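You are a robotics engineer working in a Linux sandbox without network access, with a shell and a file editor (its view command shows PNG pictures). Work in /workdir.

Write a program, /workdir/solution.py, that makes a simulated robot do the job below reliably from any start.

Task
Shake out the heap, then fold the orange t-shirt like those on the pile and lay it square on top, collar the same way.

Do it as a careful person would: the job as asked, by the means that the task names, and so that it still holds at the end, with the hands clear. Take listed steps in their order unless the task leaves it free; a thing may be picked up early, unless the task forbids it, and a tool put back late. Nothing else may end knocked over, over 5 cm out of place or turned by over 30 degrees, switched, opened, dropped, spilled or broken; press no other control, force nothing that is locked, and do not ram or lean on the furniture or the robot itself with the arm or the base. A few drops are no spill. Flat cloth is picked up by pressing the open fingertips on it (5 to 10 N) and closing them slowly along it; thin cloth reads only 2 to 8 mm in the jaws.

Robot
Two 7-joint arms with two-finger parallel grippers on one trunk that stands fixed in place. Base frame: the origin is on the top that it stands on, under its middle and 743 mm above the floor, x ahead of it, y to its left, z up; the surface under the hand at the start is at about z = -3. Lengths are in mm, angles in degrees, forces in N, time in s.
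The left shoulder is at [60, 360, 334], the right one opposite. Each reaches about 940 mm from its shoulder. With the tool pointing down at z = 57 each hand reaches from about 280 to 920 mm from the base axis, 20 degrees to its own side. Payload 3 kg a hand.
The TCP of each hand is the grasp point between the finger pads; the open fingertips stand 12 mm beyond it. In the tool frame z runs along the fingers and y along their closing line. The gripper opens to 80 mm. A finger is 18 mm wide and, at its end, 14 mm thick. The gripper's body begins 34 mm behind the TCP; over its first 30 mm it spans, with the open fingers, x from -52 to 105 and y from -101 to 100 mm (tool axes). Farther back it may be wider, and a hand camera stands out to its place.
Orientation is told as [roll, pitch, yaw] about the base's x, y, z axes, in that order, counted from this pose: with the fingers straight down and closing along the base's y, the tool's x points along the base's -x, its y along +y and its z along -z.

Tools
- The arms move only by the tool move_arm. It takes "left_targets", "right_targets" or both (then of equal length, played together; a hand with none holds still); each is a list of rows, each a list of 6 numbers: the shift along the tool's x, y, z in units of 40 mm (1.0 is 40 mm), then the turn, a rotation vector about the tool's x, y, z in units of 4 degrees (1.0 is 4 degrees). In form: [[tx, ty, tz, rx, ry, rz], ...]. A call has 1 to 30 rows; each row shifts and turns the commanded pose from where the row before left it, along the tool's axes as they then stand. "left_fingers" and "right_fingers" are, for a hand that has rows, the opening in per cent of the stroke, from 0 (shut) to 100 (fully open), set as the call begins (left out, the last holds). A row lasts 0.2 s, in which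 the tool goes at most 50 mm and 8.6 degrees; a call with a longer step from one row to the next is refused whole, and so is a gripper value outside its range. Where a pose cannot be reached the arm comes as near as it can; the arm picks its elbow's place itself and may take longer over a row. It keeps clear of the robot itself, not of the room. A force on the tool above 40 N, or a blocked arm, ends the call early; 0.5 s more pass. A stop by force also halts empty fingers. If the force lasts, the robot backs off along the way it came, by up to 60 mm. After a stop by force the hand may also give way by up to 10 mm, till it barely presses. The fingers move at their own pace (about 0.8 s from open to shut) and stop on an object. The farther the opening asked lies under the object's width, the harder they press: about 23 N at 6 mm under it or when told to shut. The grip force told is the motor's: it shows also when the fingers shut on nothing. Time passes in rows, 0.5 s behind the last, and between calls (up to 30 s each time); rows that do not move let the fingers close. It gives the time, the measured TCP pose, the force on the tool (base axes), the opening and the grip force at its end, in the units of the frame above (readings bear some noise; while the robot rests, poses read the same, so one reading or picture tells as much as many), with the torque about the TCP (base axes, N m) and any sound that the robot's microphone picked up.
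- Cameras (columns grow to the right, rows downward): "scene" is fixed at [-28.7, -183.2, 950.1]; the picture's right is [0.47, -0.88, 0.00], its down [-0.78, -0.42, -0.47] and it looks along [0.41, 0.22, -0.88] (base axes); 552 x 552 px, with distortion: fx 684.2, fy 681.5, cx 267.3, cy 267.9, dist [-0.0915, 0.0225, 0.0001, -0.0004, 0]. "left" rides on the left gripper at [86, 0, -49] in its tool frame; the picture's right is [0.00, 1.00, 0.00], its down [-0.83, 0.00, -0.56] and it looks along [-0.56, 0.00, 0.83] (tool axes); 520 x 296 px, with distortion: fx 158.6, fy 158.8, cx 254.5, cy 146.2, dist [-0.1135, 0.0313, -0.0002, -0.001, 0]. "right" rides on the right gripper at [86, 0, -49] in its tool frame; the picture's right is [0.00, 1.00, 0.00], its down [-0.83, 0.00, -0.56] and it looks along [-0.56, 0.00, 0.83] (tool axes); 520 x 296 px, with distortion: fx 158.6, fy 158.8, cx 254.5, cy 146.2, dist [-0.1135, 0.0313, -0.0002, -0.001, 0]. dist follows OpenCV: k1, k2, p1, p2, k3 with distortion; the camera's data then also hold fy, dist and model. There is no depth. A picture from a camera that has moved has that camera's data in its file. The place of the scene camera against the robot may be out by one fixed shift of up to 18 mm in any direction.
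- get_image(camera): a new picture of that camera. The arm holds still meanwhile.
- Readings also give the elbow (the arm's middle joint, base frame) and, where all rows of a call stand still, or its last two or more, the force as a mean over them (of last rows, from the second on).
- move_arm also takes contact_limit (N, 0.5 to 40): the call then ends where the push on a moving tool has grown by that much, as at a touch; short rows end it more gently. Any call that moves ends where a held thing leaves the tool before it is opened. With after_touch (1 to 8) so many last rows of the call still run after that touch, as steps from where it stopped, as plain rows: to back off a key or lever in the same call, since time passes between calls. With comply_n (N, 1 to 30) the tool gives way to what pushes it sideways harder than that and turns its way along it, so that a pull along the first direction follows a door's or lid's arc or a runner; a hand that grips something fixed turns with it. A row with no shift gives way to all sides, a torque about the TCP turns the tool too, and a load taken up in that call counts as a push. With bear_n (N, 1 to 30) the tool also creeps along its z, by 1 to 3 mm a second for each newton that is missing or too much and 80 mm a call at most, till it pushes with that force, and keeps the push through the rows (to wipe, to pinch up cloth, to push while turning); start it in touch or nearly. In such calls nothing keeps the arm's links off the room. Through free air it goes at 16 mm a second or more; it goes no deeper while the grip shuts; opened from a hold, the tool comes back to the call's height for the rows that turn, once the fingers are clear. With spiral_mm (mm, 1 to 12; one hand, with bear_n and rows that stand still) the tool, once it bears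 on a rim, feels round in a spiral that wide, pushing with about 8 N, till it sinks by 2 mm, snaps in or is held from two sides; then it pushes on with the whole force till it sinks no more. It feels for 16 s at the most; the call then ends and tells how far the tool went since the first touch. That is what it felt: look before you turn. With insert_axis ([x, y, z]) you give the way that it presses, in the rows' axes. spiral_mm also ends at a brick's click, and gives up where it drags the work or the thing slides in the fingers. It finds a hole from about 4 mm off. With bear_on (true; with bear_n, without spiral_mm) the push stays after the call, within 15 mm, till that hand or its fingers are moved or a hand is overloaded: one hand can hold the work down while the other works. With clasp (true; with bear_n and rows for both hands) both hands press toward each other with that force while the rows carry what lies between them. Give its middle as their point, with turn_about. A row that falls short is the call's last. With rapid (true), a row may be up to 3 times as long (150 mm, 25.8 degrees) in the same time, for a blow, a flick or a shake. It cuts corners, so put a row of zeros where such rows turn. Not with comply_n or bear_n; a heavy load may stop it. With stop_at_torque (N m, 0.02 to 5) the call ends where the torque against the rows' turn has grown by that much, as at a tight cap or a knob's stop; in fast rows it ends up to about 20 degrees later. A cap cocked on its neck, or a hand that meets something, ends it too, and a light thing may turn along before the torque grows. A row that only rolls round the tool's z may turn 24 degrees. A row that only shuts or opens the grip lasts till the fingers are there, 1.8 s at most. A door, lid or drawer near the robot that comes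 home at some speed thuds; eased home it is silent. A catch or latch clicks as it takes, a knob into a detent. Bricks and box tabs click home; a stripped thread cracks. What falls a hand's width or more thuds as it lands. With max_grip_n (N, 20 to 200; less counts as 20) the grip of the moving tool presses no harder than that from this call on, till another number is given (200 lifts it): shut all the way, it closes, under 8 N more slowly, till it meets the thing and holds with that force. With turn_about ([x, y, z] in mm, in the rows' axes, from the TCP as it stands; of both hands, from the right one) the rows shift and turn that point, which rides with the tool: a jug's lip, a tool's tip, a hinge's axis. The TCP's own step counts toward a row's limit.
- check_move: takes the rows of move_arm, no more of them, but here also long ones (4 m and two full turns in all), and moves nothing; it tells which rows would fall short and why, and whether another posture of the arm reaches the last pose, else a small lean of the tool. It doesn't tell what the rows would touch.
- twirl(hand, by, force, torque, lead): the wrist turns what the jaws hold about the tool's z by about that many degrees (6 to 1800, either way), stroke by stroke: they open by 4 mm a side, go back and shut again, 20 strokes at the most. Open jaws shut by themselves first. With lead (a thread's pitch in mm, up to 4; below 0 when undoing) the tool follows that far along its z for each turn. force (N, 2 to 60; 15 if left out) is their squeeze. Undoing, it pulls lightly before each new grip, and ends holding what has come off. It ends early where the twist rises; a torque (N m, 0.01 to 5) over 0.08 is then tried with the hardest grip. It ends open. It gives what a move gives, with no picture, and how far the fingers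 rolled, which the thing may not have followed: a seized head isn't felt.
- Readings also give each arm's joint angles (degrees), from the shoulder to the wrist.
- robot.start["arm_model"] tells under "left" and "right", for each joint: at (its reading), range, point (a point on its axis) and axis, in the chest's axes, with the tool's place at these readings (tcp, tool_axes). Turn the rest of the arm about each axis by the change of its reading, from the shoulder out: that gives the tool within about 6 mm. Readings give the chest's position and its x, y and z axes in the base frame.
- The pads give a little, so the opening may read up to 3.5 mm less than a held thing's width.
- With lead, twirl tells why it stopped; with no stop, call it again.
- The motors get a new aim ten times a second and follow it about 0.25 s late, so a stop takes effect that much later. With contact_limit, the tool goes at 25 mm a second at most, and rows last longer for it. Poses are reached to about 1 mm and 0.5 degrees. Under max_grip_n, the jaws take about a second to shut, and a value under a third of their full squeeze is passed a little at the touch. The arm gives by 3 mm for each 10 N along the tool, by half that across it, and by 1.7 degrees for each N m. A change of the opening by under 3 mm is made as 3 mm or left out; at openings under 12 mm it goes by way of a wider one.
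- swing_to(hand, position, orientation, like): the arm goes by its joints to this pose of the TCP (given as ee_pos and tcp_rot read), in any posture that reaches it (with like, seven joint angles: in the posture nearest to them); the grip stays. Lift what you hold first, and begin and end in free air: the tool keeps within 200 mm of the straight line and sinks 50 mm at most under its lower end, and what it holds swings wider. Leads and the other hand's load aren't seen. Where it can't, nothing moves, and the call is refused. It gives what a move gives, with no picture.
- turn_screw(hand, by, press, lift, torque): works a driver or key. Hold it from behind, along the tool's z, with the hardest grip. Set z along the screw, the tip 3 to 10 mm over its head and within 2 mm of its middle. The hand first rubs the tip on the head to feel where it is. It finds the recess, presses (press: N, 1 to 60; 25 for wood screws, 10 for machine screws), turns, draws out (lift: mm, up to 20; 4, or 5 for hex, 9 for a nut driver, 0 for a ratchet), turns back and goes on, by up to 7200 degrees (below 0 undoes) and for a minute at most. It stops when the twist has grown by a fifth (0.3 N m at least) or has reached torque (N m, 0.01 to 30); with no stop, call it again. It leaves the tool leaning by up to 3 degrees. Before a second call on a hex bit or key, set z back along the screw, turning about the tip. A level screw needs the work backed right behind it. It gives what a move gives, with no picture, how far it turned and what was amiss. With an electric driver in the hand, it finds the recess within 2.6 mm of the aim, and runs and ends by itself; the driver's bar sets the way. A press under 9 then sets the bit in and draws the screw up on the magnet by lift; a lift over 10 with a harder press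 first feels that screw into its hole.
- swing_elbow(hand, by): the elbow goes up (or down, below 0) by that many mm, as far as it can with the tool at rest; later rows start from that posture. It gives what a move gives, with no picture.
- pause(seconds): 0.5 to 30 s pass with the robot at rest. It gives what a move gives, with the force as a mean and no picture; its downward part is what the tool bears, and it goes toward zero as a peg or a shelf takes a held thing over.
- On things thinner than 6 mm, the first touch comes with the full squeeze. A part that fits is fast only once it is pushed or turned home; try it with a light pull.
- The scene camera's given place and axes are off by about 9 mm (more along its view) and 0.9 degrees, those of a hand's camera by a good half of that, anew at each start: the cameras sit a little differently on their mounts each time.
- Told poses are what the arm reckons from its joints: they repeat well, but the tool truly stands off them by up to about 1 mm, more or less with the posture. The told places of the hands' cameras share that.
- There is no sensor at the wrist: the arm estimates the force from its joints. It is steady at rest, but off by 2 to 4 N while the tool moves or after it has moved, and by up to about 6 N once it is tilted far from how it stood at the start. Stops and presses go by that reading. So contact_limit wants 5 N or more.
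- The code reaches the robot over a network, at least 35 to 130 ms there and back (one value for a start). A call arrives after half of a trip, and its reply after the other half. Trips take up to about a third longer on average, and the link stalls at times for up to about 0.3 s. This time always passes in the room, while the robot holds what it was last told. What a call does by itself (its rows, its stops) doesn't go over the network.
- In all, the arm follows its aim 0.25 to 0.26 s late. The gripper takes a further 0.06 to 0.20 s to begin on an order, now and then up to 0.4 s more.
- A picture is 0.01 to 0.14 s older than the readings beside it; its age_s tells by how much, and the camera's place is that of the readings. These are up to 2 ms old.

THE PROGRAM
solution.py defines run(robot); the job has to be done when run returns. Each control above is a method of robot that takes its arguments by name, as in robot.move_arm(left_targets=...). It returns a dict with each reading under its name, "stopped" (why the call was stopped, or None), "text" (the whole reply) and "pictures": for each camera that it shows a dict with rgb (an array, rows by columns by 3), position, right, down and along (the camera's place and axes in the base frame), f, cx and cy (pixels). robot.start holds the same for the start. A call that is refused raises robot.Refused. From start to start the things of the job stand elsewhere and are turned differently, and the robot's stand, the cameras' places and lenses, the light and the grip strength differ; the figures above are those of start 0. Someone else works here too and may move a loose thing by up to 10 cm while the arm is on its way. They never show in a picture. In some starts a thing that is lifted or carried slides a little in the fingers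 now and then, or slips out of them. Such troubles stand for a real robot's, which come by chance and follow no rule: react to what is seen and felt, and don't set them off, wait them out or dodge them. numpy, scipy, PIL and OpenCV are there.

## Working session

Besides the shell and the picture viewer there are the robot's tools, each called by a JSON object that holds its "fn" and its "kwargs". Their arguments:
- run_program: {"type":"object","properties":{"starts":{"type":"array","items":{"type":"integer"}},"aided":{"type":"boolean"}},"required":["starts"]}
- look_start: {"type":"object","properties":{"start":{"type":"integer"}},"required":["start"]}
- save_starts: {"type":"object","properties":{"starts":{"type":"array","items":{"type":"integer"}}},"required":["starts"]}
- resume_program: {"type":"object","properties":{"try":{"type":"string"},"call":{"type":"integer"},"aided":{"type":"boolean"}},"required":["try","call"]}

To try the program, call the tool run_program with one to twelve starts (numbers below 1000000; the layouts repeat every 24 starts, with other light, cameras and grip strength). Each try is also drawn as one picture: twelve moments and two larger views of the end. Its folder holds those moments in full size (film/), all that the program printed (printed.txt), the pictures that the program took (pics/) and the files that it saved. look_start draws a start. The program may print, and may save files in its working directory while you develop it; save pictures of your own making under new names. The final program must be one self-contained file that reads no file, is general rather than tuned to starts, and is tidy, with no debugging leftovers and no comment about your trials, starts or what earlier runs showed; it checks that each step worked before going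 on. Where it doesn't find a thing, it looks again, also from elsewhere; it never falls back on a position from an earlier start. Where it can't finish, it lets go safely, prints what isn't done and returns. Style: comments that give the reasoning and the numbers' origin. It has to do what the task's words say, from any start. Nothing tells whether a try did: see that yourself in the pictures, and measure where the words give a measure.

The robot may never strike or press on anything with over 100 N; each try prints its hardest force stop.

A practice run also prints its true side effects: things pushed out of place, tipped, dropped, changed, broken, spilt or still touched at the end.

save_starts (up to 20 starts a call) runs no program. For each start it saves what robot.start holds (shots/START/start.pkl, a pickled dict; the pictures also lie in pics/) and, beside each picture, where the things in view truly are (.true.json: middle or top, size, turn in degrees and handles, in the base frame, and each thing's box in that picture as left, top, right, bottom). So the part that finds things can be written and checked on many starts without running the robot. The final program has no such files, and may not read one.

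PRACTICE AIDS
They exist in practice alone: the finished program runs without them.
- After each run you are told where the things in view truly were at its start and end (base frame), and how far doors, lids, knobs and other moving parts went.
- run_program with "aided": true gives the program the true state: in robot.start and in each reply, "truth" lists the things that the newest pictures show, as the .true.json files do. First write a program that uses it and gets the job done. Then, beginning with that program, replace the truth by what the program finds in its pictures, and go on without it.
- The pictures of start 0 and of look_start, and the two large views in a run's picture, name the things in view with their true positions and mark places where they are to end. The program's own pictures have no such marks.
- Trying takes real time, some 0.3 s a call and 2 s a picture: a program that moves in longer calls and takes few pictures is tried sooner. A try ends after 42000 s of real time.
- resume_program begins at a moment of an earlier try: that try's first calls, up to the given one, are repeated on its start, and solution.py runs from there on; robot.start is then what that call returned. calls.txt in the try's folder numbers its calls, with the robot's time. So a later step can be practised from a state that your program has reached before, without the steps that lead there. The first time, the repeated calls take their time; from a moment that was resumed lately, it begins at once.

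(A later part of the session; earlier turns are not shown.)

```bash
cd /workdir && ls runs | tail -14; for s in 318 328; do echo == $s; python3 dev/lg.py 046:$s 0 99 'FOLD|SLID|FLAT|READY|STACK|FAULTS|EXT' 170 | head -40; done; grep -h CHECK runs/046_start388/log.txt | cut -c1-330 | head -8
```

```text
045_start422
045_start431
046_start303
046_start306
046_start307
046_start310
046_start318
046_start322
046_start323
046_start328
046_start385
046_start388
046_start396
046_start431
== 318
READY -14 ['right'] arms@2=29 mastR@0=44 farr@12=45
READY -1 ['left','right'] mastR@8=12 jointR@11=17 jointL@0=22
READY -13 ['left','right'] fingr@0=10 jointR@0=15 jointL@0=23
READY -40 ['left','right'] fingl@0=1 fingr@0=8 jointR@8=40
READY -59 ['right','left'] jointL@12=15 arms@12=15 mastR@12=15
READY -115 ['right','left'] mastR@0=15 arms@12=15 jointL@12=15
READY 37 ['left'] arms@8=30 farl@6=40 jointL@6=40
READY 1 ['left','right'] mastR@8=12 jointR@11=17 nearr@10=22
READY -21 ['right','left'] jointL@12=15 mastR@12=15 arms@11=15
READY 24 ['left'] jointL@0=67 nearl@0=89 fingl@0=118
READY 31 ['right'] arms@1=10 farr@1=16 jointR@1=16
FLAT False flaw 33 [-45 6]
READY 6 ['left','right'] jointR@8=29 nearl@9=47 jointL@9=47
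READY 33 ['right'] farr@1=30 jointR@1=30 arms@1=38
FLAT False flaw 12 [ 7 -165]
FOLD [452 -74 113] 7 jointL@0=8 nearl@2=8 mastL@0=18
READY 8 ['left','right'] mastL@0=13 jointL@0=15 nearl@2=25
FOLD [447 -78 112] -72 fingl@0=-72 fingr@0=-36 jointL@6=29
READY 6 ['left','right'] jointL@2=15 nearl@5=35 selfL@3=45
SLID (([-31,28]),17)
FOLD [ 432 -123 121] -27 fingr@0=-28 fingl@0=-16 nearl@2=22
READY 11 ['left','right'] jointL@4=15 nearl@4=34 selfL@1=50
SLID (([4,9]),7)
FOLD [ 423. -128. 127] -1 fingr@0=-2 mastL@6=12 nearl@2=25
READY 12 ['right','left'] fingr@0=-2 mastL@6=15 nearl@2=25
FOLD [ 424 -130 128] -91 jointL@0=-91 nearl@0=-61 mastR@1=-40
READY -10 ['left','right'] jointL@0=15 arms@6=20 nearl@0=35
SLID (([ 103,-321]),79)
FOLD [610 144 205. ] 5 arms@5=5 mastL@0=8 nearl@2=26
READY 5 ['left','right'] arms@5=14 mastL@0=15 jointR@0=27
FOLD [610 145 205] 5 arms@5=5 mastL@0=12 jointL@0=24
READY 5 ['left','right'] arms@5=14 mastL@0=16 jointR@1=25
EXT [512 404] [767 663] size [231 199] frame [648 550 59] [-15,-8,-8,-27]
FAULTS {" pile's size": -15,'sticking out': -8,'s not smooth': -8,'f the middle': -27}
READY -24 ['right','left'] mastL@9=8 piler@10=9 arms@8=13
EXT [ -5 -115] [230 127] size [229 224. ] frame [138 6 -16] [-8,-4,4,4]
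STACK (([-12,0]),9) (([138,6]),-16) 172 [-8,-4,4,4]
READY 7 ['right'] fingr@0=-191 mastR@2=15 jointR@11=86
EXT [-118 -114] [126 141] size [243 255] frame [ 7 13 -1] [18,-4,-14,-26]
STACK (([ 7,13]),-1) (([ 7,13]),-1) 16 [18,-4,-14,-26]
== 328
READY 37 ['left'] jointL@0=26 farl@8=33 nearl@1=33
READY 32 ['left','right'] jointR@0=15 mastR@8=23 nearr@3=26
READY 30 ['left','right'] jointL@11=20 farr@0=21 jointR@0=21
READY 33 ['right'] arms@1=30 mastR@1=33 fingr@0=141
READY 33 ['left'] farl@1=141 jointL@1=141 fingl@0=144
FLAT False flaw 10 [-22 22]
FOLD [565 -5 166] 20 jointL@1=21 arms@2=22 nearl@3=25
READY 21 ['right','left'] jointL@1=21 arms@2=22 nearl@3=25
FOLD [565 -25. 164] -10 fingr@0=-11 arms@0=10 jointL@6=24
READY 10 ['left','right'] fingr@0=-11 arms@0=15 jointL@6=24
READY -14 ['left','right'] jointL@6=22 nearl@5=43 mastL@0=61
SLID (([ -1,140]),-37)
FOLD [ 539 -156 129] 1 jointL@0=2 farl@6=21 nearl@0=21
READY 2 ['left','right'] jointL@0=10 farl@6=21 mastR@0=26
FOLD [ 540 -159. 129] 10 jointL@0=10 farl@6=21 nearl@0=29
READY 10 ['left','right'] jointL@0=30 mastR@0=34 arms@0=44
EXT [213 557] [436 757] size [219 197] frame [338 660 1] [-3,-7,-8,-16]
FAULTS {" pile's size": -3,'sticking out': -7,'s not smooth': -8,'f the middle': -16}
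READY -45 ['right','left'] jointR@7=-10 mastL@11=-4 nearr@7=-2
EXT [-121 -102] [120 93] size [238 196] frame [11 -6 -3] [-5,3,6,-20]
STACK (([ 7,-6]),-3) (([11,-6]),-3) 17 [-5,3,6,-20]
READY 98 ['right'] fingr@0=-150 mastR@4=36 jointR@2=38
EXT [-128 -105] [113 101] size [240 205] frame [-1 -0 -2] [-14,-6,-4,-13]
STACK (([-1,-0]),-2) (([-1,-0]),-2) 5 [-14,-6,-4,-13]
FAULTS {" pile's size": -14,'sticking out': -6,'s not smooth': -4,'f the middle': -13,' on the pile': -15}
[2627s] CHECK left hand would fall short: row 27 (row 27: the arm would meet the other arm; short by 31.0 mm and 2.0 degrees; another posture of the arm reaches the last pose) | right hand would fall short: row 27 (row 27: the arm would meet the other arm; short by 25.0 mm and 3.0 degrees; no clear posture reaches  {'right': [[5
[2690s] CHECK left hand would fall short: row 20, 21, 23, 25, 26 (row 20: the arm would meet the other arm; short by 13.0 mm and 1.0 degrees; another posture of the arm reaches the last pose) {'right': [[618.0, 118.0, 315.0, 152.0, -12.0, -19.0], [626.0, 323.0, 315.0, 183.0, 6.0, -50.0], [626.0, 323.0, 270.0, 185.0, 7.0, -48.0],
[2735s] CHECK left hand would fall short: row 18, 20, 23, 24, 26, 27, 28 (row 18: the arm would meet the other arm; short by 13.0 mm and 1.0 degrees; another posture of the arm reaches the last pose) {'right': [[626.0, 323.0, 315.0, 183.0, 6.0, -50.0], [626.0, 323.0, 270.0, 185.0, 7.0, -48.0], [651.0, 243.0, 191.0, 190.0, 2.0, -
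[2800s] CHECK left hand would fall short: row 12, 14, 15, 19, 21, 22, 23, 25, 26, 27 (row 12: the arm would meet the other arm; short by 7.0 mm and 0.0 degrees; no clear posture reaches the last pose from here; it does with the tool turned by [-10.0, 28.0, 5.0] degrees about the base axes) {'right': [[626.0, 323.0, 270.0, 185.0,
[2858s] CHECK left hand would fall short: row 10, 12, 16, 18, 26, 27, 28 (row 10: the arm would meet the other arm; short by 9.0 mm and 0.0 degrees; no clear posture reaches the last pose from here) {'right': [[651.0, 243.0, 191.0, 190.0, 2.0, -29.0], [682.0, 146.0, 91.0, 194.0, -5.0, -24.0], [692.0, 115.0, 67.0, 195.0, -8.0, -2
[2876s] CHECK left hand would fall short: row 28, 29 (row 28: the arm would meet the other arm; short by 4.0 mm and 0.0 degrees; no clear posture reaches the last pose from here; it does with the tool turned by [-13.0, -4.0, -5.0] degrees about the base axes) {'right': [651.0, 243.0, 191.0, 190.0, 2.0, -29.0], 'left': [517.0, 20
[3347s] CHECK left hand would fall short: row 16 (row 16: the arm would meet the other arm; short by 8.0 mm and 2.0 degrees; another posture of the arm reaches the last pose) {'right': [[567.0, -72.0, 315.0, 99.0, -14.0, -7.0], [627.0, 139.0, 315.0, 166.0, -8.0, -18.0], [626.0, 324.0, 315.0, 186.0, 10.0, -47.0], [626.0, 324.0, 2
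[3402s] CHECK left hand would fall short: row 20, 22, 25, 26 (row 20: the arm would meet the other arm; short by 18.0 mm and 1.0 degrees; another posture of the arm reaches the last pose) {'right': [[627.0, 139.0, 315.0, 166.0, -8.0, -18.0], [626.0, 324.0, 315.0, 186.0, 10.0, -47.0], [626.0, 324.0, 270.0, 187.0, 11.0, -44.0], [6
```

```bash
cd /workdir && cat dev/t37.py; cat dev/sim.py; wc dev/simhook.py dev/fake.py
```

```text
import sys,time; sys.path.insert(0,'/workdir/dev')
from show import *
from multiprocessing import Pool
size=int(os.environ.get('S',200))
def one(a):
    s,k=a.split(':'); al=sorted(glob.glob(f'runs/{sys.argv[1]}_start{s}/look*.pkl')); f=al[int(k)-(int(k)>0)]
    d=loadlook(f); V=d['V']; P=d['pile']; t=d['truth'].get('shirt'); q=np.array(t['corners'])[:,:2] if t else np.array([np.mean([v.position[:2] for v in V],0)])
    c=find_packet(V,d['table'],d['z'],P,q.mean(0))[0]
    g=Grid(P.to_local(q.mean(0))*(.6 if norm(q.mean(0)-P.origin)<250 else 1),180,360/size); xy=P.to_base(g.xy); h=c.grid.sample(DBG['height'],xy)
    hm=cv2.applyColorMap(np.uint8(np.clip(h/100,0,1)*255),cv2.COLORMAP_TURBO); hm[c.grid.sample(DBG['cloth']*1.,xy)<.5]//=4
    ms=[rgbmap(v,xy,h+DBG['bias']+d['z']) for v in V]; w=np.array([np.exp(-norm(xy-v.position[:2])/25)*np.isfinite(m[...,0]) for v,m in zip(V,ms)])[...,None]
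    im=np.ascontiguousarray(np.uint8((np.nan_to_num(ms)*w).sum(0)/(w.sum(0)+1e-12))[...,::-1])
    px=lambda p:np.int32(g.index(P.to_local(p))[:,::-1]*16)
    for m in (hm,im):
        cv2.polylines(m,[px(P.to_base(box(-122,122,-107,107)))],True,(90,90,90),1,cv2.LINE_AA,4)
        for p in px(q): cv2.circle(m,tuple((p//16).tolist()),2,(255,0,255),-1)
    cv2.polylines(hm,[px(c.edge)],True,(255,255,255),1,cv2.LINE_AA,4)
    return np.vstack([im[::-1,::-1],hm[::-1,::-1]][:int(os.environ.get("N",2))]),s+':'+f[-6:-4]
r=Pool(2).map(one,sys.argv[2:])
n=int(os.environ.get('C',7)); ims=[np.ascontiguousarray(x[0]) for x in r]
for im,x in zip(ims,r): cv2.putText(im,x[1],(3,12),0,.4,(255,255,255),1)
while len(ims)%n and len(ims)>n: ims.append(ims[0]*0)
cv2.imwrite('view/a.jpg',np.vstack([np.hstack(ims[i:i+n]) for i in range(0,len(ims),n)]),[1,90])
# offline: kinematic robot + idealised cloth, to test the planners on all layouts
import sys,os,time,pickle; sys.path.insert(0,'/workdir/dev')
from fake import Fake
import numpy as np
def go(n):
    os.makedirs(f'/tmp/f_start{n}',exist_ok=True); os.chdir(f'/tmp/f_start{n}')
    src=open('/workdir/dev/sol.py').read()+open('/workdir/dev/hook.py').read()+open('/workdir/dev/simhook.py').read()
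    open('s.py','w').write(src); g={}; exec(compile(src,f'/tmp/f_start{n}/s.py','exec'),g); t=time.time(); g['run'](Fake(int(n)%24))
    return '%s %ds '%(n,time.time()-t)+' '.join(g['OUT'])
if __name__=='__main__':
    from multiprocessing import Pool
    for r in Pool(2).imap(go,sys.argv[1:]): print(r)
  64  193 3678 dev/simhook.py
  39  146 2370 dev/fake.py
 103  339 6048 total
```

```bash
cd /workdir && S=260 N=2 C=6 python3 dev/t37.py 046 318:-1 328:-3 328:-2 328:-1 385:-1 322:-1 2>&1 | tail -3; for s in 318 328; do grep -c LOOK runs/046_start$s/log.txt; grep -B3 EXT runs/046_start$s/log.txt | grep -o 'LOOK [0-9]*' | tr '\n' ' '; done
```

```text
45
LOOK 23 LOOK 24 LOOK 25 LOOK 26 LOOK 27 LOOK 28 15
LOOK 13 LOOK 14 LOOK 15 
```

```bash
cd /workdir && S=260 N=2 C=6 python3 dev/t37.py 046 318:23 318:24 318:25 328:13 328:14 328:15 2>&1 | tail -3
```

```text
(no output)
```

View /workdir/view/a.jpg

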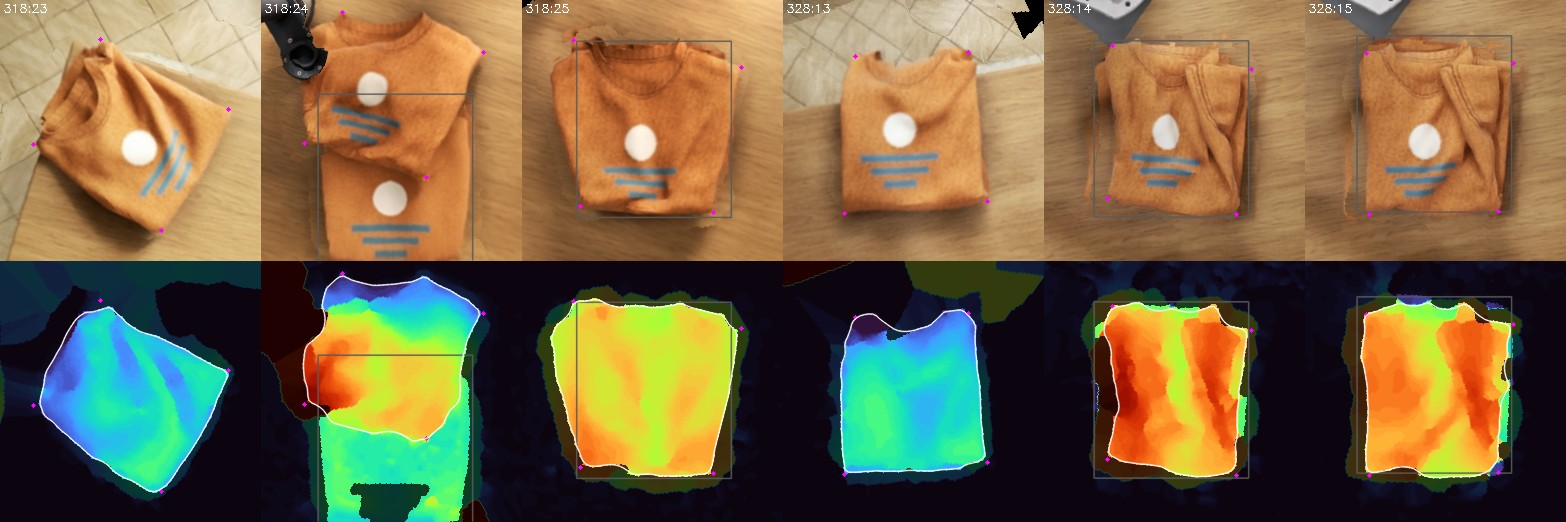

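```bash
cd /workdir && cat > dev/t54.py <<'E'
# cache ortho maps of all scans in the packet's frame
import sys,time,re; sys.path.insert(0,'/workdir/dev')
from show import *
from multiprocessing import Pool
items=[]
for d in sorted(glob.glob('runs/04[2356]_start*')):
    n=0
    for l in open(d+'/log.txt'):
        w=l.split()
        if len(w)>2 and w[1]=='LOOK': n=int(w[2])
        if len(w)>2 and w[1]=='QUAD': items.append((d,n))
def one(a):
    try:
        d=loadlook(f'{a[0]}/look{a[1]:02d}.pkl'); V=d['V']; P=d['pile']; t=d['truth'].get('shirt'); q=np.array(t['corners'])[:,:2]
        c=find_packet(V,d['table'],d['z'],P,q.mean(0))[0]
        f=packet_frame(c,angle_of(np.array(t['neck'][:2])-q.mean(0)))
        g=Grid((0,0),150,1.25); xy=f.to_base(g.xy); h=c.grid.sample(DBG['height'],xy); z=h+DBG['bias']+d['z']
        ms=[rgbmap(v,xy,z) for v in V]; w=np.array([np.exp(-norm(xy-v.position[:2])/25)*np.isfinite(m[...,0]) for v,m in zip(V,ms)])[...,None]
        im=np.uint8((np.nan_to_num(ms)*w).sum(0)/(w.sum(0)+1e-12))[...,::-1]
        Z=DBG['height']+DBG['bias']+d['z']
        green=mean_seen([v.on_plane('green',c.grid.xy,Z) for v in V],100)
        return dict(name=a[0][6:8]+':'+a[0].split('start')[1]+':%d'%a[1],im=im,h=np.float32(c.height),green=np.float32(green),orange=np.float32(c.orange),depth=np.float32(c.depth),local=np.float32(f.to_local(c.grid.xy)),off=misplacement(f,P))
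    except Exception as e: print(a,repr(e))
r=[x for x in Pool(2).map(one,items) if x]
pickle.dump(r,open('/tmp/tops.pkl','wb')); print(len(r),sum(x['off']<45 for x in r))
E
time OMP_NUM_THREADS=1 OPENBLAS_NUM_THREADS=1 python3 dev/t54.py
```

```text
('runs/042_start231', 27) TypeError("'NoneType' object is not subscriptable")
145 86
numpy/_core/fromnumeric.py:3860: RuntimeWarning: Mean of empty slice.
  return _methods._mean(a, axis=axis, dtype=dtype,
numpy/_core/_methods.py:144: RuntimeWarning: invalid value encountered in scalar divide
  ret = ret.dtype.type(ret / rcount)

real	1m7.858s
user	2m9.275s
sys	0m1.017s
```

```bash
cd /workdir && cat > dev/t55.py <<'E'
import pickle,numpy as np,cv2,sys
from scipy import ndimage
R=[x for x in pickle.load(open('/tmp/tops.pkl','rb')) if x['off']<45]
def crease(x):
    plain=ndimage.binary_erosion(x['orange']>0.45,iterations=3)&(x['depth']>22)
    L=x['local']; plain&=np.hypot(L[...,0]-122,L[...,1])>85
    g=np.log(x['green']+20)
    dark=cv2.morphologyEx(g,cv2.MORPH_BLACKHAT,cv2.getStructuringElement(cv2.MORPH_ELLIPSE,(5,5)))
    x['dark']=dark*plain
    step=ndimage.morphological_gradient(x['h'],3)
    x['step']=((step>7)&(x['depth']>25)).sum()*6.25
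    return ((dark>0.07)&plain).sum()*6.25
for x in R: x['c']=crease(x)
R.sort(key=lambda x:-x['c'])
print([(x['name'],int(x['c']),int(x['step'])) for x in R])
ims=[]
for x in R[:40]:
    im=np.ascontiguousarray(cv2.resize(x['im'][::-1,::-1],(190,190),interpolation=cv2.INTER_AREA)); cv2.putText(im,f"{x['name']} {x['c']:.0f} {x['step']:.0f}",(3,12),0,.4,(255,255,255),1); ims.append(im)
cv2.imwrite('view/a.jpg',np.vstack([np.hstack(ims[i:i+8]) for i in range(0,40,8)]),[1,88])
E
python3 dev/t55.py | cut -c1-2600
```

```text
[('46:328:14', 2406, 3212), ('42:231:28', 2237, 3318), ('42:231:30', 2112, 1968), ('42:237:17', 2081, 2125), ('42:269:16', 2062, 1431), ('46:328:15', 2031, 1937), ('43:360:15', 1668, 1087), ('46:323:43', 1668, 131), ('42:237:18', 1637, 725), ('42:231:29', 1525, 2943), ('42:274:15', 1512, 287), ('45:422:21', 1481, 687), ('46:323:44', 1481, 387), ('43:382:14', 1468, 1343), ('46:306:17', 1418, 843), ('43:351:16', 1406, 1456), ('42:237:19', 1387, 368), ('45:416:16', 1362, 1306), ('46:323:13', 1325, 1731), ('43:382:15', 1275, 1518), ('45:422:19', 1243, 912), ('42:274:14', 1231, 431), ('43:351:15', 1231, 1206), ('45:422:17', 1231, 1443), ('45:422:20', 1181, 162), ('42:274:17', 1162, 318), ('42:269:17', 1156, 806), ('42:269:18', 1137, 443), ('45:422:18', 1118, 200), ('43:347:16', 1075, 1756), ('43:347:15', 1043, 1962), ('42:192:28', 1037, 12), ('43:343:15', 1025, 568), ('45:401:32', 1018, 893), ('45:401:29', 1012, 93), ('46:306:18', 987, 806), ('46:318:26', 925, 143), ('46:431:16', 912, 287), ('43:347:18', 868, 968), ('45:401:30', 862, 81), ('46:431:17', 862, 112), ('45:401:31', 850, 506), ('43:347:19', 837, 1025), ('46:318:25', 818, 212), ('46:306:15', 787, 1706), ('46:388:18', 768, 556), ('46:306:16', 750, 781), ('46:318:28', 737, 350), ('43:347:17', 731, 768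), ('43:343:16', 718, 556), ('46:431:15', 718, 218), ('43:347:20', 712, 975), ('45:416:15', 706, 775), ('42:170:20', 662, 262), ('46:388:17', 662, 737), ('46:388:19', 662, 612), ('43:351:14', 656, 731), ('46:310:42', 631, 1268), ('43:343:17', 625, 406), ('45:404:18', 625, 375), ('46:323:12', 625, 818), ('46:385:16', 625, 0), ('46:388:16', 625, 350), ('46:318:27', 618, 400), ('46:310:41', 593, 1506), ('43:351:13', 587, 693), ('45:414:36', 556, 0), ('42:211:14', 550, 168), ('45:416:14', 550, 56), ('46:303:12', 537, 412), ('46:431:14', 512, 256), ('42:170:21', 456, 493), ('42:170:19', 406, 487), ('43:343:14', 393, 281), ('45:431:15', 387, 287), ('46:307:14', 381, 50), ('46:322:18', 375, 125), ('45:386:15', 331, 306), ('46:310:43', 306, 662), ('45:421:13', 300, 93), ('43:341:11', 268, 1081), ('45:431:16', 237, 975), ('43:341:12', 200, 775), ('43:341:14', 168, 275), ('43:341:13', 156, 256), ('45:411:13', 125, 150)]
```

View /workdir/view/a.jpg

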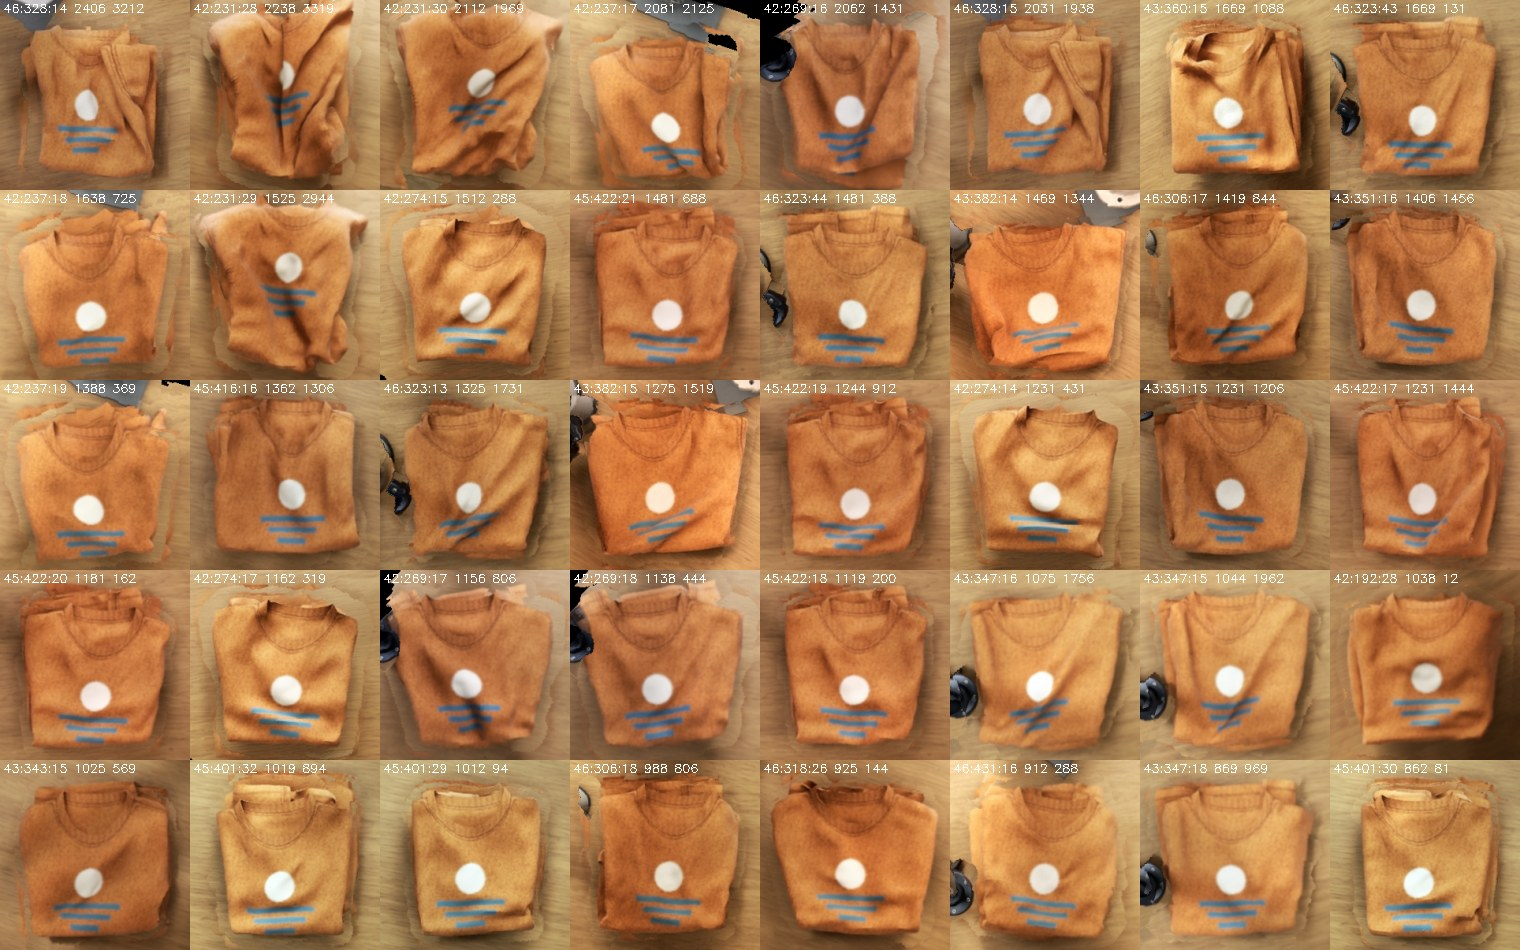

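```bash
cd /workdir && cat > dev/t56.py <<'E'
import pickle,numpy as np,cv2,sys,itertools
from scipy import ndimage
R=[x for x in pickle.load(open('/tmp/tops.pkl','rb')) if x['off']<45]
BAD='46:328:14 42:231:28 42:231:30 42:237:17 42:269:16 46:328:15 43:360:15 42:231:29'.split()
MID='46:306:17 42:274:15 42:274:14 42:269:17 43:347:16 43:347:15 46:323:13 45:422:17 45:416:16'.split()
def crease(x,s,k,t,d):
    plain=ndimage.binary_erosion(x['orange']>0.45,iterations=3)&(x['depth']>d)
    L=x['local']; plain&=np.hypot(L[...,0]-122,L[...,1])>90
    g=cv2.GaussianBlur(np.log(x['green']+20),(0,0),s)
    dark=ndimage.black_tophat(g,k)
    return ((dark>t)&plain).sum()*6.25
out=[]
for p in itertools.product((.7,1,1.4),(5,7,9),(.05,.07,.1,.13),(22,30)):
    c={x['name']:crease(x,*p) for x in R}
    good=sorted([(v,k) for k,v in c.items() if k not in BAD+MID])[::-1]
    out.append((c['46:328:15']/(good[0][0]+100),p,[int(c[k]) for k in BAD],[int(c[k]) for k in MID],[(int(v),k) for v,k in good[:3]]))
for o in sorted(out)[::-1][:6]: print(o)
E
python3 dev/t56.py
```

```text
(np.float64(1.869047619047619), (1, 5, 0.13, 22), [937, 1456, 918, 1156, 1018, 981, 531, 631], [193, 743, 243, 0, 300, 768, 125, 268, 368], [(425, '42:192:28'), (212, '45:401:29'), (187, '45:422:18')])
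(np.float64(1.8311688311688312), (1, 5, 0.13, 30), [581, 1262, 881, 806, 975, 881, 450, 537], [131, 743, 156, 0, 18, 762, 118, 268, 243], [(381, '42:192:28'), (187, '45:422:18'), (168, '42:274:17')])
(np.float64(1.8229166666666667), (0.7, 5, 0.13, 30), [793, 1331, 1056, 856, 1181, 1093, 518, 631], [231, 793, 193, 62, 37, 837, 200, 312, 375], [(500, '42:192:28'), (281, '42:237:18'), (256, '42:274:17')])
(np.float64(1.8148148148148149), (0.7, 5, 0.13, 22), [1243, 1575, 1125, 1237, 1243, 1225, 637, 737], [306, 806, 306, 62, 393, 850, 243, 312, 531], [(575, '42:192:28'), (281, '42:237:18'), (268, '46:323:43')])
(np.float64(1.653061224489796), (1.4, 5, 0.13, 22), [512, 962, 550, 975, 587, 506, 312, 475], [43, 587, 175, 0, 62, 587, 25, 168, 150], [(206, '42:192:28'), (175, '45:401:29'), (87, '42:274:17')])
(np.float64(1.511111111111111), (1.4, 5, 0.13, 30), [362, 875, 550, 693, 556, 425, 243, 450], [25, 587, 118, 0, 0, 587, 25, 168, 118], [(181, '42:192:28'), (87, '42:274:17'), (81, '45:422:18')])
```

```bash
cd /workdir && cat > /tmp/a.py <<'E'
import sys; sys.path.insert(0,'/workdir/dev')
from show import *
for s,k,pl in ((328,12,(539,-156,129)),(328,10,(565,-25,164)),(318,22,(610,144,205))):
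    d=loadlook(f'runs/046_start{s}/look{k:02d}.pkl'); r=Room(d['table'],d['pile'])
    print(s,r.grid.sample(r.on_table,Frame.at(np.array(pl)).to_base(STRIP.outline)).round(), d['table'].place, d['pile'].place)
E
python3 /tmp/a.py; REACH=420 NOFIT=1 python3 dev/show.py view/a.jpg 4 380 046_start328:10,11,12 046_start318:22 2>&1 | tail -3; sed -n 1,60p dev/show.py | grep -n "argv" 
```

```text
328 [ -0. 211. 349. 337. 253. 209. 188. -17.] [ 80.  -40.   45.5] [-225.29114255 -214.12723236  305.17250683]
328 [ 28. 201. 387. 350. 298. 291. 260. 101.] [ 80.  -40.   45.5] [-225.29114255 -214.12723236  305.17250683]
318 [  1.  40. 113. 162. 267. 306. 201.   8.] [-30.    0.   42.5] [-295.21186822  -18.56013787  329.39225932]
    fs+=eval('al[%s]'%ks) if ':' in ks else [al[int(k)-(int(k)>0)] for k in ks.split(',')] if ks else al
                                             ~~^^^^^^^^^^^^^^^^^^^
IndexError: list index out of range
36:    for a in sys.argv[4:]:
39:    r=[draw(f,int(sys.argv[3]),not os.environ.get('NOFIT'),int(os.environ.get('REACH',400))) for f in fs]
40:    tile([x[0] for x in r],int(sys.argv[2]),sys.argv[1],[x[1] for x in r])
```

```bash
cd /workdir && cat > /tmp/e.py <<'E'
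import sys; sys.path.insert(0,'/workdir/dev')
from ed import *
sub(P,"""        self.for_cloth = np.float32(np.min([AMPLE * (1 + on_table / OVERHANG), 1.5 * from_things, grid.xy[..., 0] + 20], 0))
""","""        # Much more than the overhang allowed would pull it off the table.
        self.for_cloth = np.float32(np.min([grid.xy[..., 0] + 20, 1.5 * from_things, AMPLE * (1 + on_table / OVERHANG),
                                            3 * (on_table + OVERHANG + AMPLE)], 0))
""")
sub(P,"""        return least([*own, np.maximum(between, between / 2), *map(self.over_pile, ways.values())])
""","""        # A hand that pinches at a steep slant twists the cloth as it straightens up.
        upright = [45 - 1.6 * way[..., 4] + np.maximum(way[..., 2] - 20, 0) for way in ways.values()]
        return least([*own, np.maximum(between, between / 2), *map(self.over_pile, ways.values()), *upright])
""")
sub(P,"""        return np.minimum(self.fingers(in_places(holds[0], places)).min(-1), self.reaching(holds, places))
""","""        \"\"\"The merit of places for holds that begin with a pinch and end over the table.\"\"\"
        first, last = in_places(holds[0], places), in_places(holds[-1], places)
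        ends = np.minimum(self.fingers(first), 2 * (self.grid.sample(self.on_table, last[..., :2]) + AMPLE))
        return np.minimum(ends.min(-1), self.reaching(holds, places))
""")
# folding
sub(J,"""        ways = self.get_ready(slide_plans(self.room, frame, shape.outline, press, later, lead))
        if not ways:
            return frame
""","""        plans = ranked(slide_plans(self.room, frame, shape.outline, press, later, lead), -np.inf)
        worthwhile = max(norm(way[-1, :2] - way[0, :2]) + abs(way[-1, 3] - way[0, 3]) for way in plans[0][1].values()) > 8
        if not (ways := worthwhile and self.get_ready(plans)):
            return frame
""")
sub(J,"def fold(self, shape, frame, holds_for, bite, presses, lead=None):","def fold(self, shape, frame, holds_for, bite, wanted, presses, lead=None):")
sub(J,"first sliding the shirt if the arms lack room","first sliding the shirt if the arms lack the room wanted")
sub(J,"> -14 - 8 * slides and","> wanted - 10 * slides and")
sub(J,"self.get_ready(plans, -30 - 8 * slides)","self.get_ready(plans, -AMPLE - 10 * slides)")
sub(J,"functools.partial(side_fold, side), SIDE_BITE,","functools.partial(side_fold, side), SIDE_BITE, -14,")
sub(J,"end_fold, END_BITE, STRIP_PRESSES)","end_fold, END_BITE, 8, STRIP_PRESSES)")
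sub(J,"END_BITE)[::2], places), 0) - askew / 2","END_BITE)[::2], places) - 20, 0) - askew / 2")
# carry
sub(A,'''    def thread(self, ways, count, speed):''','''    def thread(self, ways, count, speed, regardless=False):''')
sub(A,"if not self.can_follow(part(ways, k)):","if not (regardless or self.can_follow(part(ways, k))):")
sub(J,"self.arms.thread(part(ways, slice(OVER_PILE + 1, None)), 2, GENTLE)","self.arms.thread(part(ways, slice(OVER_PILE + 1, None)), 2, GENTLE, regardless=True)")
sub(J,"self.arms.thread(part(ways, slice(-3, None)), 2, GENTLE)","self.arms.thread(part(ways, slice(-3, None)), 2, GENTLE)")
sub(J,"""                    try:
                        self.arms.thread(part(ways, slice(2""","""                    try:
                        self.arms.follow({hand: raised(way[0], 45) for hand, way in ways.items()}, CALM)
                        self.arms.thread(part(ways, slice(2""")
sub(J,"""        for more_room in (0, 20, 40):
""","""        for more_room in np.roll((0, 20, 40), -self.carries):        # after a failure, another way comes first
""")
sub(J,"""            raise Trouble("a pinch caught no cloth")
        self.bear(part(ways, slice(1, 4)), CALM)
""","""            raise Trouble("a pinch caught no cloth")
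        self.carries += 1
        self.bear(part(ways, slice(1, 4)), CALM)
""")
sub(J,"""        self.allowance = 0        # grows with each fresh beginning, so that the job comes to an end
""","""        self.carries = 0

    @property
    def allowance(self):
        \"\"\"How far a measure may be missed. In the end, a nearly neat shirt is better than a heap.\"\"\"
        return np.interp(self.arms.reading["t"] / PATIENCE, (0.5, 0.85, 1), (0, 5, 25))
""")
between(J,"        for self.allowance in ALLOWANCES:","def run(robot)","""        for attempts in itertools.count(1):
            try:
                return self.stack(self.fold_up(self.shake_out()))
            except Trouble as trouble:
                if attempts == ATTEMPTS or self.arms.reading["t"] > PATIENCE:
                    raise
                print(f"Beginning anew: {trouble}")
            self.let_go()
            self.take_off(heap)


""")
sub(J,"NEAT, SQUARE = 24, 17 ","ROUNDS = 14                       # of shaking out; it takes three at the least\nATTEMPTS, PATIENCE = 8, 4200      # at the whole job, and seconds for them; one takes about 600\nNEAT, SQUARE = 24, 17 ")
# verdict
sub(J,"""        if not (front := find_print(self.views, top, Frame(cloth.middle, guess.angle), 40)):
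            raise Trouble("the folded shirt doesn't show its front")
        packet = packet_frame(cloth, front.angle)
""","""        front = find_print(self.views, top, Frame(cloth.middle, guess.angle), 40)
        packet = packet_frame(cloth, (front or guess).angle)
""")
sub(J,"""                elif self.off_square(cloth, packet) > SQUARE + 2 * tugs and tugs < 3:     # each tug loosens the folds
""","""                elif tugs < 3 and max(self.off_square(cloth, packet) - SQUARE - 2 * tugs, *excess.values()) > 0:
""")
sub(J,"""            log('STACK'""","""            self.insist_on(excess, 15 + misplacement(packet, self.room.pile) / 5)        # no tug mends more
            log('STACK'""")
sub(S,"def __init__(self, grid, mask, orange, on_table, height=None):\n        self.grid, self.mask, self.orange, self.height = grid, mask, orange, height",
 "def __init__(self, grid, mask, orange, on_table, height=None, creased=None):\n        self.grid, self.mask, self.orange, self.height, self.creased = grid, mask, orange, height, creased")
sub(R,"""    DBG.update(""","""    # A pleat or a loose sleeve casts a narrow shadow, over 13 per cent deep; a soft wave doesn't.
    light = np.log(mean_seen([view.on_plane("green", grid.xy, z) for view in views], 100) + 20)
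    creased = (ndimage.black_tophat(ndimage.gaussian_filter(light, 1), 5) > 0.13) & ndimage.binary_erosion(orange > 0.45, iterations=3)
    DBG.update(""")
sub(R,"Cloth(grid, mask, orange, on_table, height)","Cloth(grid, mask, orange, on_table, height, creased)")
between(R,"    collar = packet.to_local(front",None,'''    collar = PILE_SIZE[0] / 2, 0
    plain = (cloth.depth > 22) & (norm(packet.to_local(cloth.grid.xy) - collar) > 90)
    size = np.ptp(outline, axis=0) + (0 if floor else (4, 15))        # it spreads as it is carried to the pile
    return {"is not of the pile's size": abs(size - PILE_SIZE).max() - LEEWAY,
            "has cloth sticking out": max(np.subtract(juts, (22, 15, 15, 15))),       # the neck juts out by its cut
            "has a lump": np.percentile(cloth.height[cloth.depth > 8], 99.5) - floor - 48,
            "is not smooth": ((cloth.creased & plain).sum() * cloth.grid.cell ** 2 - 600) / (80 if floor else 200),
            "doesn't show its collar in the middle": abs(packet.to_local(front.to_base(collar))[1]) - 28 if front else 14}


''')
E
python3 /tmp/e.py && sed -i 's/^ALLOWANCES=.*/ATTEMPTS=2/' dev/h2.py && bash dev/build.sh && cat dev/simhook.py; cat > /tmp/b.py <<'E'
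import pickle,numpy as np,cv2
from scipy import ndimage
R=[x for x in pickle.load(open('/tmp/tops.pkl','rb')) if x['off']>=45]
def crease(x,s=1,k=5,t=.13,d=22):
    plain=ndimage.binary_erosion(x['orange']>0.45,iterations=3)&(x['depth']>d)
    L=x['local']; plain&=np.hypot(L[...,0]-122,L[...,1])>90
    return ((ndimage.black_tophat(cv2.GaussianBlur(np.log(x['green']+20),(0,0),s),k)>t)&plain).sum()*6.25
print(sorted([(int(crease(x)),x['name'],int(x['off'])) for x in R])[::-1][:16])
E
python3 /tmp/b.py; grep -h STACK runs/04[356]_*/log.txt | awk '{print}' | sed 's/.*)) //; s/.*) \([0-9]*\)\.[0-9]* /\1 /' | awk '$1>45' | tr '\n' ';'
```

```text
TR=[]; OUT=[]; ST={}; RNG=np.random.default_rng(startno())
def print(*a): OUT.append('<'+' '.join(map(str,a)).split(':')[-1][:30]+'>') if 'is folded and lies' not in a[0] else 0
_log=log
def log(*a):
    _log(*a)
    if a[0]=='READY': OUT.append(traceback.extract_stack()[-4].name[:2]+str(a[1]))
def dump(s): pass
def _survey(self):
    to,ta,po,pa,c=pickle.load(open('/workdir/dev/lay2.pkl','rb'))[startno()]
    self.table=Frame(to,ta); self.room=Room(self.table,Frame(po,pa)); self.last_seen=np.array([300.,0]); self.cameras={h:None for h in HANDS}
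    ST.update(pts=c+Grid((0,0),90,3).xy.reshape(-1,2),front=False)
Job.survey=_survey; View=lambda *a:None; Job.check_pile=lambda *a:None
find_print=lambda v,z,g,r:g.moved(RNG.normal(size=2)*3,RNG.normal())
def _lk(self,spot,closely=False):
    self.view_closely(spot) if closely else self.view_widely(spot)
    g=Grid(self.table.origin,760,3); m=np.zeros(g.shape,bool); m[tuple(np.int32(g.index(ST['pts']).round()).T)]=1; m=~opened(~m,3)
    ot=depth_in_box(self.table.to_local(g.xy),TABLE_SIZE); m&=ot>-5; c=Cloth(g,m,m*1.,ot); c.shows_print=lambda:ST['front']; TR.append(('c',c.edge)); pickle.dump(TR,open('tr.pkl','wb')); return c
Job.look=_lk
def pts(shape): return shape.grid.xy[shape.depth_map>0]
_see=Job.see
def _see2(self,shape,guess): ST.update(pts=guess.to_base(pts(shape)),front=False); return _see(self,shape,guess)
Job.see=_see2
_sl=Job.shake_and_lay
def _sl2(self,ways,opening):
    _sl(self,ways,opening); W=list(ways.values()); m=np.mean(W,0); f=Frame(m[-2,:2],angle_of(m[-1,:2]-m[-2,:2])); OUT[-1]={60:'T',50:'E',40:'G'}[opening]+OUT[-1][2:]
    if opening==60:
        s=Shape(np.array([[15,10],[-380,90],[-530,RNG.uniform(-60,60)],[-400,-90],[15,-10.]])); ST.update(pts=f.to_base(pts(s)),front=False); return
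    if opening==50:
        a,b=np.array([[345,-250],[345,250.]]) if RNG.random()<.25 else np.array([[10,167],[350,-250.]])[::RNG.choice([1,-1])]
        if (FLAT.middle-a)@heading(angle_of(a-b)-90)>0: a,b=a*MIRROR,b*MIRROR
        ST['front']=RNG.random()<.5
    else:
        W.sort(key=lambda w:-f.to_local(w[-2,:2])[1]); P=pts(FLAT); P=P[(FLAT.depth(P)<24)&((abs(P[:,1])>120)&(abs(P[:,0]-180)>130))]
        a,b=(P[norm(ST['lie'].place(P)-w[0,:2]).argmin()] for w in W)
        if (FLAT.middle-a)@heading(angle_of(a-b)-90)>0: a,b=a*MIRROR,b*MIRROR; ST['front']=not ST['front']
        OUT[-1]+='hds'[int(a[0]>200)+int(b[0]>200)]
    t=angle_of(a-b)-90; t=t if opening==50 or OUT[-1][-1]!='d' else 95*np.sign(wrap(t)); fr=f.moved(*Frame((a+b)/2,t).offset_of(Frame((0,0),0)))
    ST['lie']=Lie([*fr.to_base(FLAT.middle),fr.angle,t,(a-FLAT.middle)@heading(t) if opening==50 else 999]); ST['pts']=ST['lie'].place(pts(FLAT))
Job.shake_and_lay=_sl2

_gr=Job.get_ready
def get_ready(self,*a,**k):
    w=_gr(self,*a,**k)
    if w: TR.append(('w',w))
    return w
Job.get_ready=get_ready
def _insp(self,spot):
    spot=spot.origin; self.scan(spot); g=ST['guess'].moved(RNG.normal(size=2)*3,RNG.normal()); ST['k']=ST.get('k',0)+(misplacement(g,self.room.pile)<45)
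    G=Grid(spot,260,2.5); o=PACKET.outline.copy(); o[0]+=(10,15) if ST['k']==1 else 0; o[3]+=(10,-12) if 0<ST['k']<3 else 0
    m=G.fill(g.to_base(o)); return Cloth(G,m,m*1.,m+99.),g,{'x':-1}
Job.inspect=_insp
def _keep(f):
    def g(*a,**k):
        r=f(*a,**k)
        if r: ST['guess']=r
        return r
    return g
for n in ('fold_up','bring_nearer','pull'): setattr(Job,n,_keep(getattr(Job,n)))
_carry=Job.carry
def _carry2(self,packet,ls):
    TR.append(('p',packet.place)); pickle.dump(TR,open('tr.pkl','wb')); return _carry(self,packet,ls)
Job.carry=_carry2
find_print=lambda v,z,g:g.moved(RNG.normal(size=2)*2,RNG.normal()/2)
[(1125, '43:352:17', 72), (1025, '46:388:39', 86), (887, '43:347:14', 56), (818, '42:192:27', 565), (750, '45:404:16', 632), (725, '43:352:16', 89), (693, '43:352:14', 881), (656, '46:318:23', 795), (643, '43:374:12', 117), (643, '43:360:14', 491), (556, '46:306:14', 645), (512, '43:352:15', 859), (437, '45:404:17', 527), (418, '46:307:12', 445), (412, '43:374:11', 602), (393, '46:310:39', 726)]
[2145s] STACK (array([-10.3,   0.1]), -0.8649764638805095) (array([58.1,  3.6]), -4.670503747283533) 66.7351374064967;[2368s] STACK (array([8.9, 0.7]), 0.9316843776531982) (array([8.9, 0.7]), 0.9316843776531982) 10.555018314737211;[2605s] STACK (array([0.8, 9.3]), 0.23300025081351805) (array([0.8, 9.3]), 0.23300025081351805) 9.83342108667118;[2777s] STACK (array([-0.4, -1.9]), 2.1822093013469726) (array([-0.4, -1.9]), 2.1822093013469726) 6.637861238283662;[2623s] STACK (array([-4.4, -3.8]), -3.4585839775361364) (array([21.5,  1.4]), -7.807647019214556) 36.372286325217374;[2818s] STACK (array([ 7., 12.]), -0.3201094180944324) (array([ 7., 12.]), -0.3201094180944324) 12.69865270042186;[2992s] STACK (array([2.8, 3.5]), 1.6209295890844828) (array([2.8, 3.5]),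 1.6209295890844828) 6.963271767914861;[2594s] STACK (array([-15.4,  -2.6]), 25.606367928488623) (array([-39.7, 679. ]), 36.918744211216904) 772.6031202441782;[3319s] STACK (array([ -6.7, -11.5]), -9.386535646175531) (array([ 45.4, -14.2]), -6.694606206136541) 58.078702190866544;[3502s] STACK (array([ 17.8, -12.3]), -1.3876135328637247) (array([ 17.8, -12.3]), -1.3876135328637247) 20.29807161614937;[3837s] STACK (array([ 18.3, -11.1]), 0.5173237873590324) (array([ 18.3, -11.1]), 0.5173237873590324) 19.23313939520949;[3969s] STACK (array([ 11.6, -13.3]), -0.15042102872143914) (array([ 11.6, -13.3]), -0.15042102872143914) 13.659982241644528;[4117s] STACK (array([  7.2, -15.8]), -2.302912220164785) (array([  7.2, -15.8]), -2.302912220164785) 20.73769938258593;[2233s] STACK (array([-16.3, -13.6]), 2.39031187613881) (array([72.7,  0.3]), -13.730888126137643) 100.29343449398941;[2467s] STACK (array([4.4, 7.5]), 0.6314273095497924) (array([4.4, 7.5]), 0.6314273095497924) 8.87205566894474;[2720s] STACK (array([-0.7, -4.5]), 1.382169297036853) (array([-0.7, -4.5]), 1.382169297036853) 7.506454502453778;[2670s] STACK (array([1.5, 0.6]), 1.3164255139414536) (array([243.7, 855.3]), 2.344943923716471) 860.3839047350855;[3379s] STACK (array([72.9,  4.9]), 24.516015082822292) (array([72.9,  4.9]), 24.51601508282232) 126.01159807755808;[3577s] STACK (array([ 13.6, -26.4]), -21.051917807599807) (array([ 13.6, -26.4]), -21.051917807599807) 76.95711688618896;[2366s] STACK (array([4.7, 1.6]), -3.261855978324263) (array([4.7, 1.6]), -3.261855978324263) 10.639744970989526;[2678s] STACK (array([-38. , -22.1]), -171.60135870751708) (array([ 54. , -18.7]), -174.4074398281828) 307.3065455683759;[2554s] STACK (array([10.1, -1.8]), -3.2226270876567753) (array([23.2, -0. ]), -4.871161215781456) 32.25534507126342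;[2750s] STACK (array([-4.5, 17. ]), 86.89427341585917) (array([-4.5, 17. ]), 86.89427341585917) 234.85754317877863;391 [2, -12, -12, -15];527 [1, -6, -4, -25];178 [-22, -10, -4, -21];138 [-22, -4, -14, -6];338 [-21, -10, -14, -16];55 [25, 7, -12, -25];172 [-8, -4, 4, 4];46 [-6, -1, -10, -28];567 [13, 13, 6, 5];575 [32, 10, 4, -20];582 [26, -2, 6, -28];
```

```bash
cd /workdir && OMP_NUM_THREADS=1 OPENBLAS_NUM_THREADS=1 timeout 570 python3 dev/sim.py $(seq 0 23) 24 25 32 36 40 396 401 431 2>&1 | cut -c1-200
```

```text
(no output)
```

```bash
cd /workdir && (OMP_NUM_THREADS=1 OPENBLAS_NUM_THREADS=1 python3 -u dev/sim.py $(seq 0 23) 24 25 32 36 40 396 401 431 > /tmp/sim.out 2>&1 &) ; sleep 560; cut -c1-200 /tmp/sim.out
```

```text
0 32s T9 E35 G35d fo24 fo6 sl5 fo24 sl-32 pu0
1 14s T35 E3 G-2d fo-4 fo-8 sl-8 fo0 sl-69 _c-5
2 18s T40 E38 G37d fo45 fo-4 sl-50 fo16 _c-6
3 85s T36 E4 G17d fo4 sl11 fo20 sl-83 sl-55 fo14 sl-69 _c-3 pu71
4 76s T20 E-46 G-10d fo1 fo-7 sl-22 sl-7 fo13 _c-7
5 28s T40 E33 G31d fo24 fo-13 sl-38 fo22 _c-20 pu-10
6 15s T20 E-3 G-5d sm33 fo3 sl-24 fo-17 sl-22 sl-10 fo-12 _c-2
7 52s T-3 E22 G7d fo4 fo-14 sl1 fo19 _c-6 pu30
8 29s T17 E-6 G-3d fo-2 sl3 fo14 sl-61 sl-2 fo1 _c-2
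9 24s T9 E-3 G1d fo-2 sl14 fo14 sl6 fo-17 _c-4
10 35s T36 E6 G-4d fo21 fo-2 sl-44 sl18 fo16 _c-5
11 27s T40 E30 G40d fo39 fo25 fo22 _c-15 pu171
12 32s T14 E-33 G-63s fo-8 sl0 fo14 sl-35 sl-34 fo-31 pu-129
13 17s T24 E0 G-8d fo11 sl-3 fo5 sl-49 sl-7 sl-2 fo-1 _c-3 pu72
14 38s T26 E20 G16d fo15 sl11 fo25 sl11 fo21 _c-23 pu27
15 34s T38 E31 G21d fo45 fo9 sl-26 fo19 _c-17 pu-11
16 50s T38 E33 G36d fo33 fo41 sl7 fo20 _c-14
17 36s T40 E35 G39d fo28 fo17 sl16 fo29 _c-21 pu92
18 34s T40 E29 G40d fo28 fo25 sl17 fo24 _c-14 pu21
19 13s T21 E-20 G-13d fo17 sl-7 fo1 sl0 fo21 _c-1
20 17s T28 E9 G21d fo35 fo4 sl-5 fo-2 sl-47 _c-1
21 14s T32 E27 G31d fo23 fo24 sl-77 sl-45 fo17 _c-5
22 44s T37 E29 G34d fo24 fo-5 sl-41 fo18 _c-24 pu131
23 33s T12 E25 G13d fo-1 sl17 fo23 sl-65 sl-45 fo24 sl-40 _c-6 pu-18
24 38s T35 E30 G20d fo24 fo15 sl0 fo1 sl-47 _c-1
25 19s T19 E-19 G-15d fo-8 sl13 sl11 fo14 sl-60 fo19 sl-73 _c-6
32 19s T13 E11 G-19d fo24 sl12 fo21 sl-58 fo20 _c-2
36 23s T8 E-47 G-69d sm33 sm33 fo-8 sl-25 fo-15 sl-25 fo-17 _c-2
40 74s T21 E32 G30d fo22 sl2 fo5 sl-47 fo9 _c-44
396 34s T9 E-53 G-41d sm15 sm24 G-10d fo-8 sl-24 fo-21 sl-23 sl-24 fo-21 _c-2
401 26s T-5 E17 G5d fo16 sl12 sl8 fo9 sl-18 fo19 sl-69 _c-6
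```

```bash
cd /workdir && tail -1 /tmp/sim.out; bash dev/build.sh dev/hook.py dev/h2.py && rm -rf /tmp/src047 && cp -r src /tmp/src047 && cat > /tmp/a.py <<'E'
import sys; sys.path.insert(0,'/workdir/dev')
from show import *
for s,k in ((328,15),(322,18),(318,23)):
    d=loadlook(f'runs/046_start{s}/look{k:02d}.pkl'); t=d['truth']['shirt']; q=np.array(t['corners'])[:,:2]; V=d['V']; P=d['pile']
    c=find_packet(V,d['table'],d['z'],P,q.mean(0))[0]; a=angle_of(np.array(t['neck'][:2])-q.mean(0))
    fr=find_print(V,d['z']+np.median(c.height[c.mask]),Frame(c.middle,a),40)
    print(faults(c,packet_frame(c,a),fr,Room(d['table'],P).floor(c.edge).max()))
E
python3 /tmp/a.py
```

```text
401 26s T-5 E17 G5d fo16 sl12 sl8 fo9 sl-18 fo19 sl-69 _c-6
{"is not of the pile's size": np.float64(-13.136804976531778), 'has cloth sticking out': np.float64(-6.2754873571301175), 'has a lump': np.float64(-4.0), 'is not smooth': np.float64(4.765625), "doesn't show its collar in the middle": np.float64(-14.875880293257785)}
{"is not of the pile's size": np.float64(-12.2896376913464), 'has cloth sticking out': np.float64(-11.575067521837127), 'has a lump': np.float64(-10.0), 'is not smooth': np.float64(-7.5), "doesn't show its collar in the middle": np.float64(-27.150400612534636)}
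{"is not of the pile's size": np.float64(-14.465170987532815), 'has cloth sticking out': np.float64(-7.770327876156131), 'has a lump': np.float64(-8.0), 'is not smooth': np.float64(0.28125), "doesn't show its collar in the middle": np.float64(-25.658441065761018)}
```

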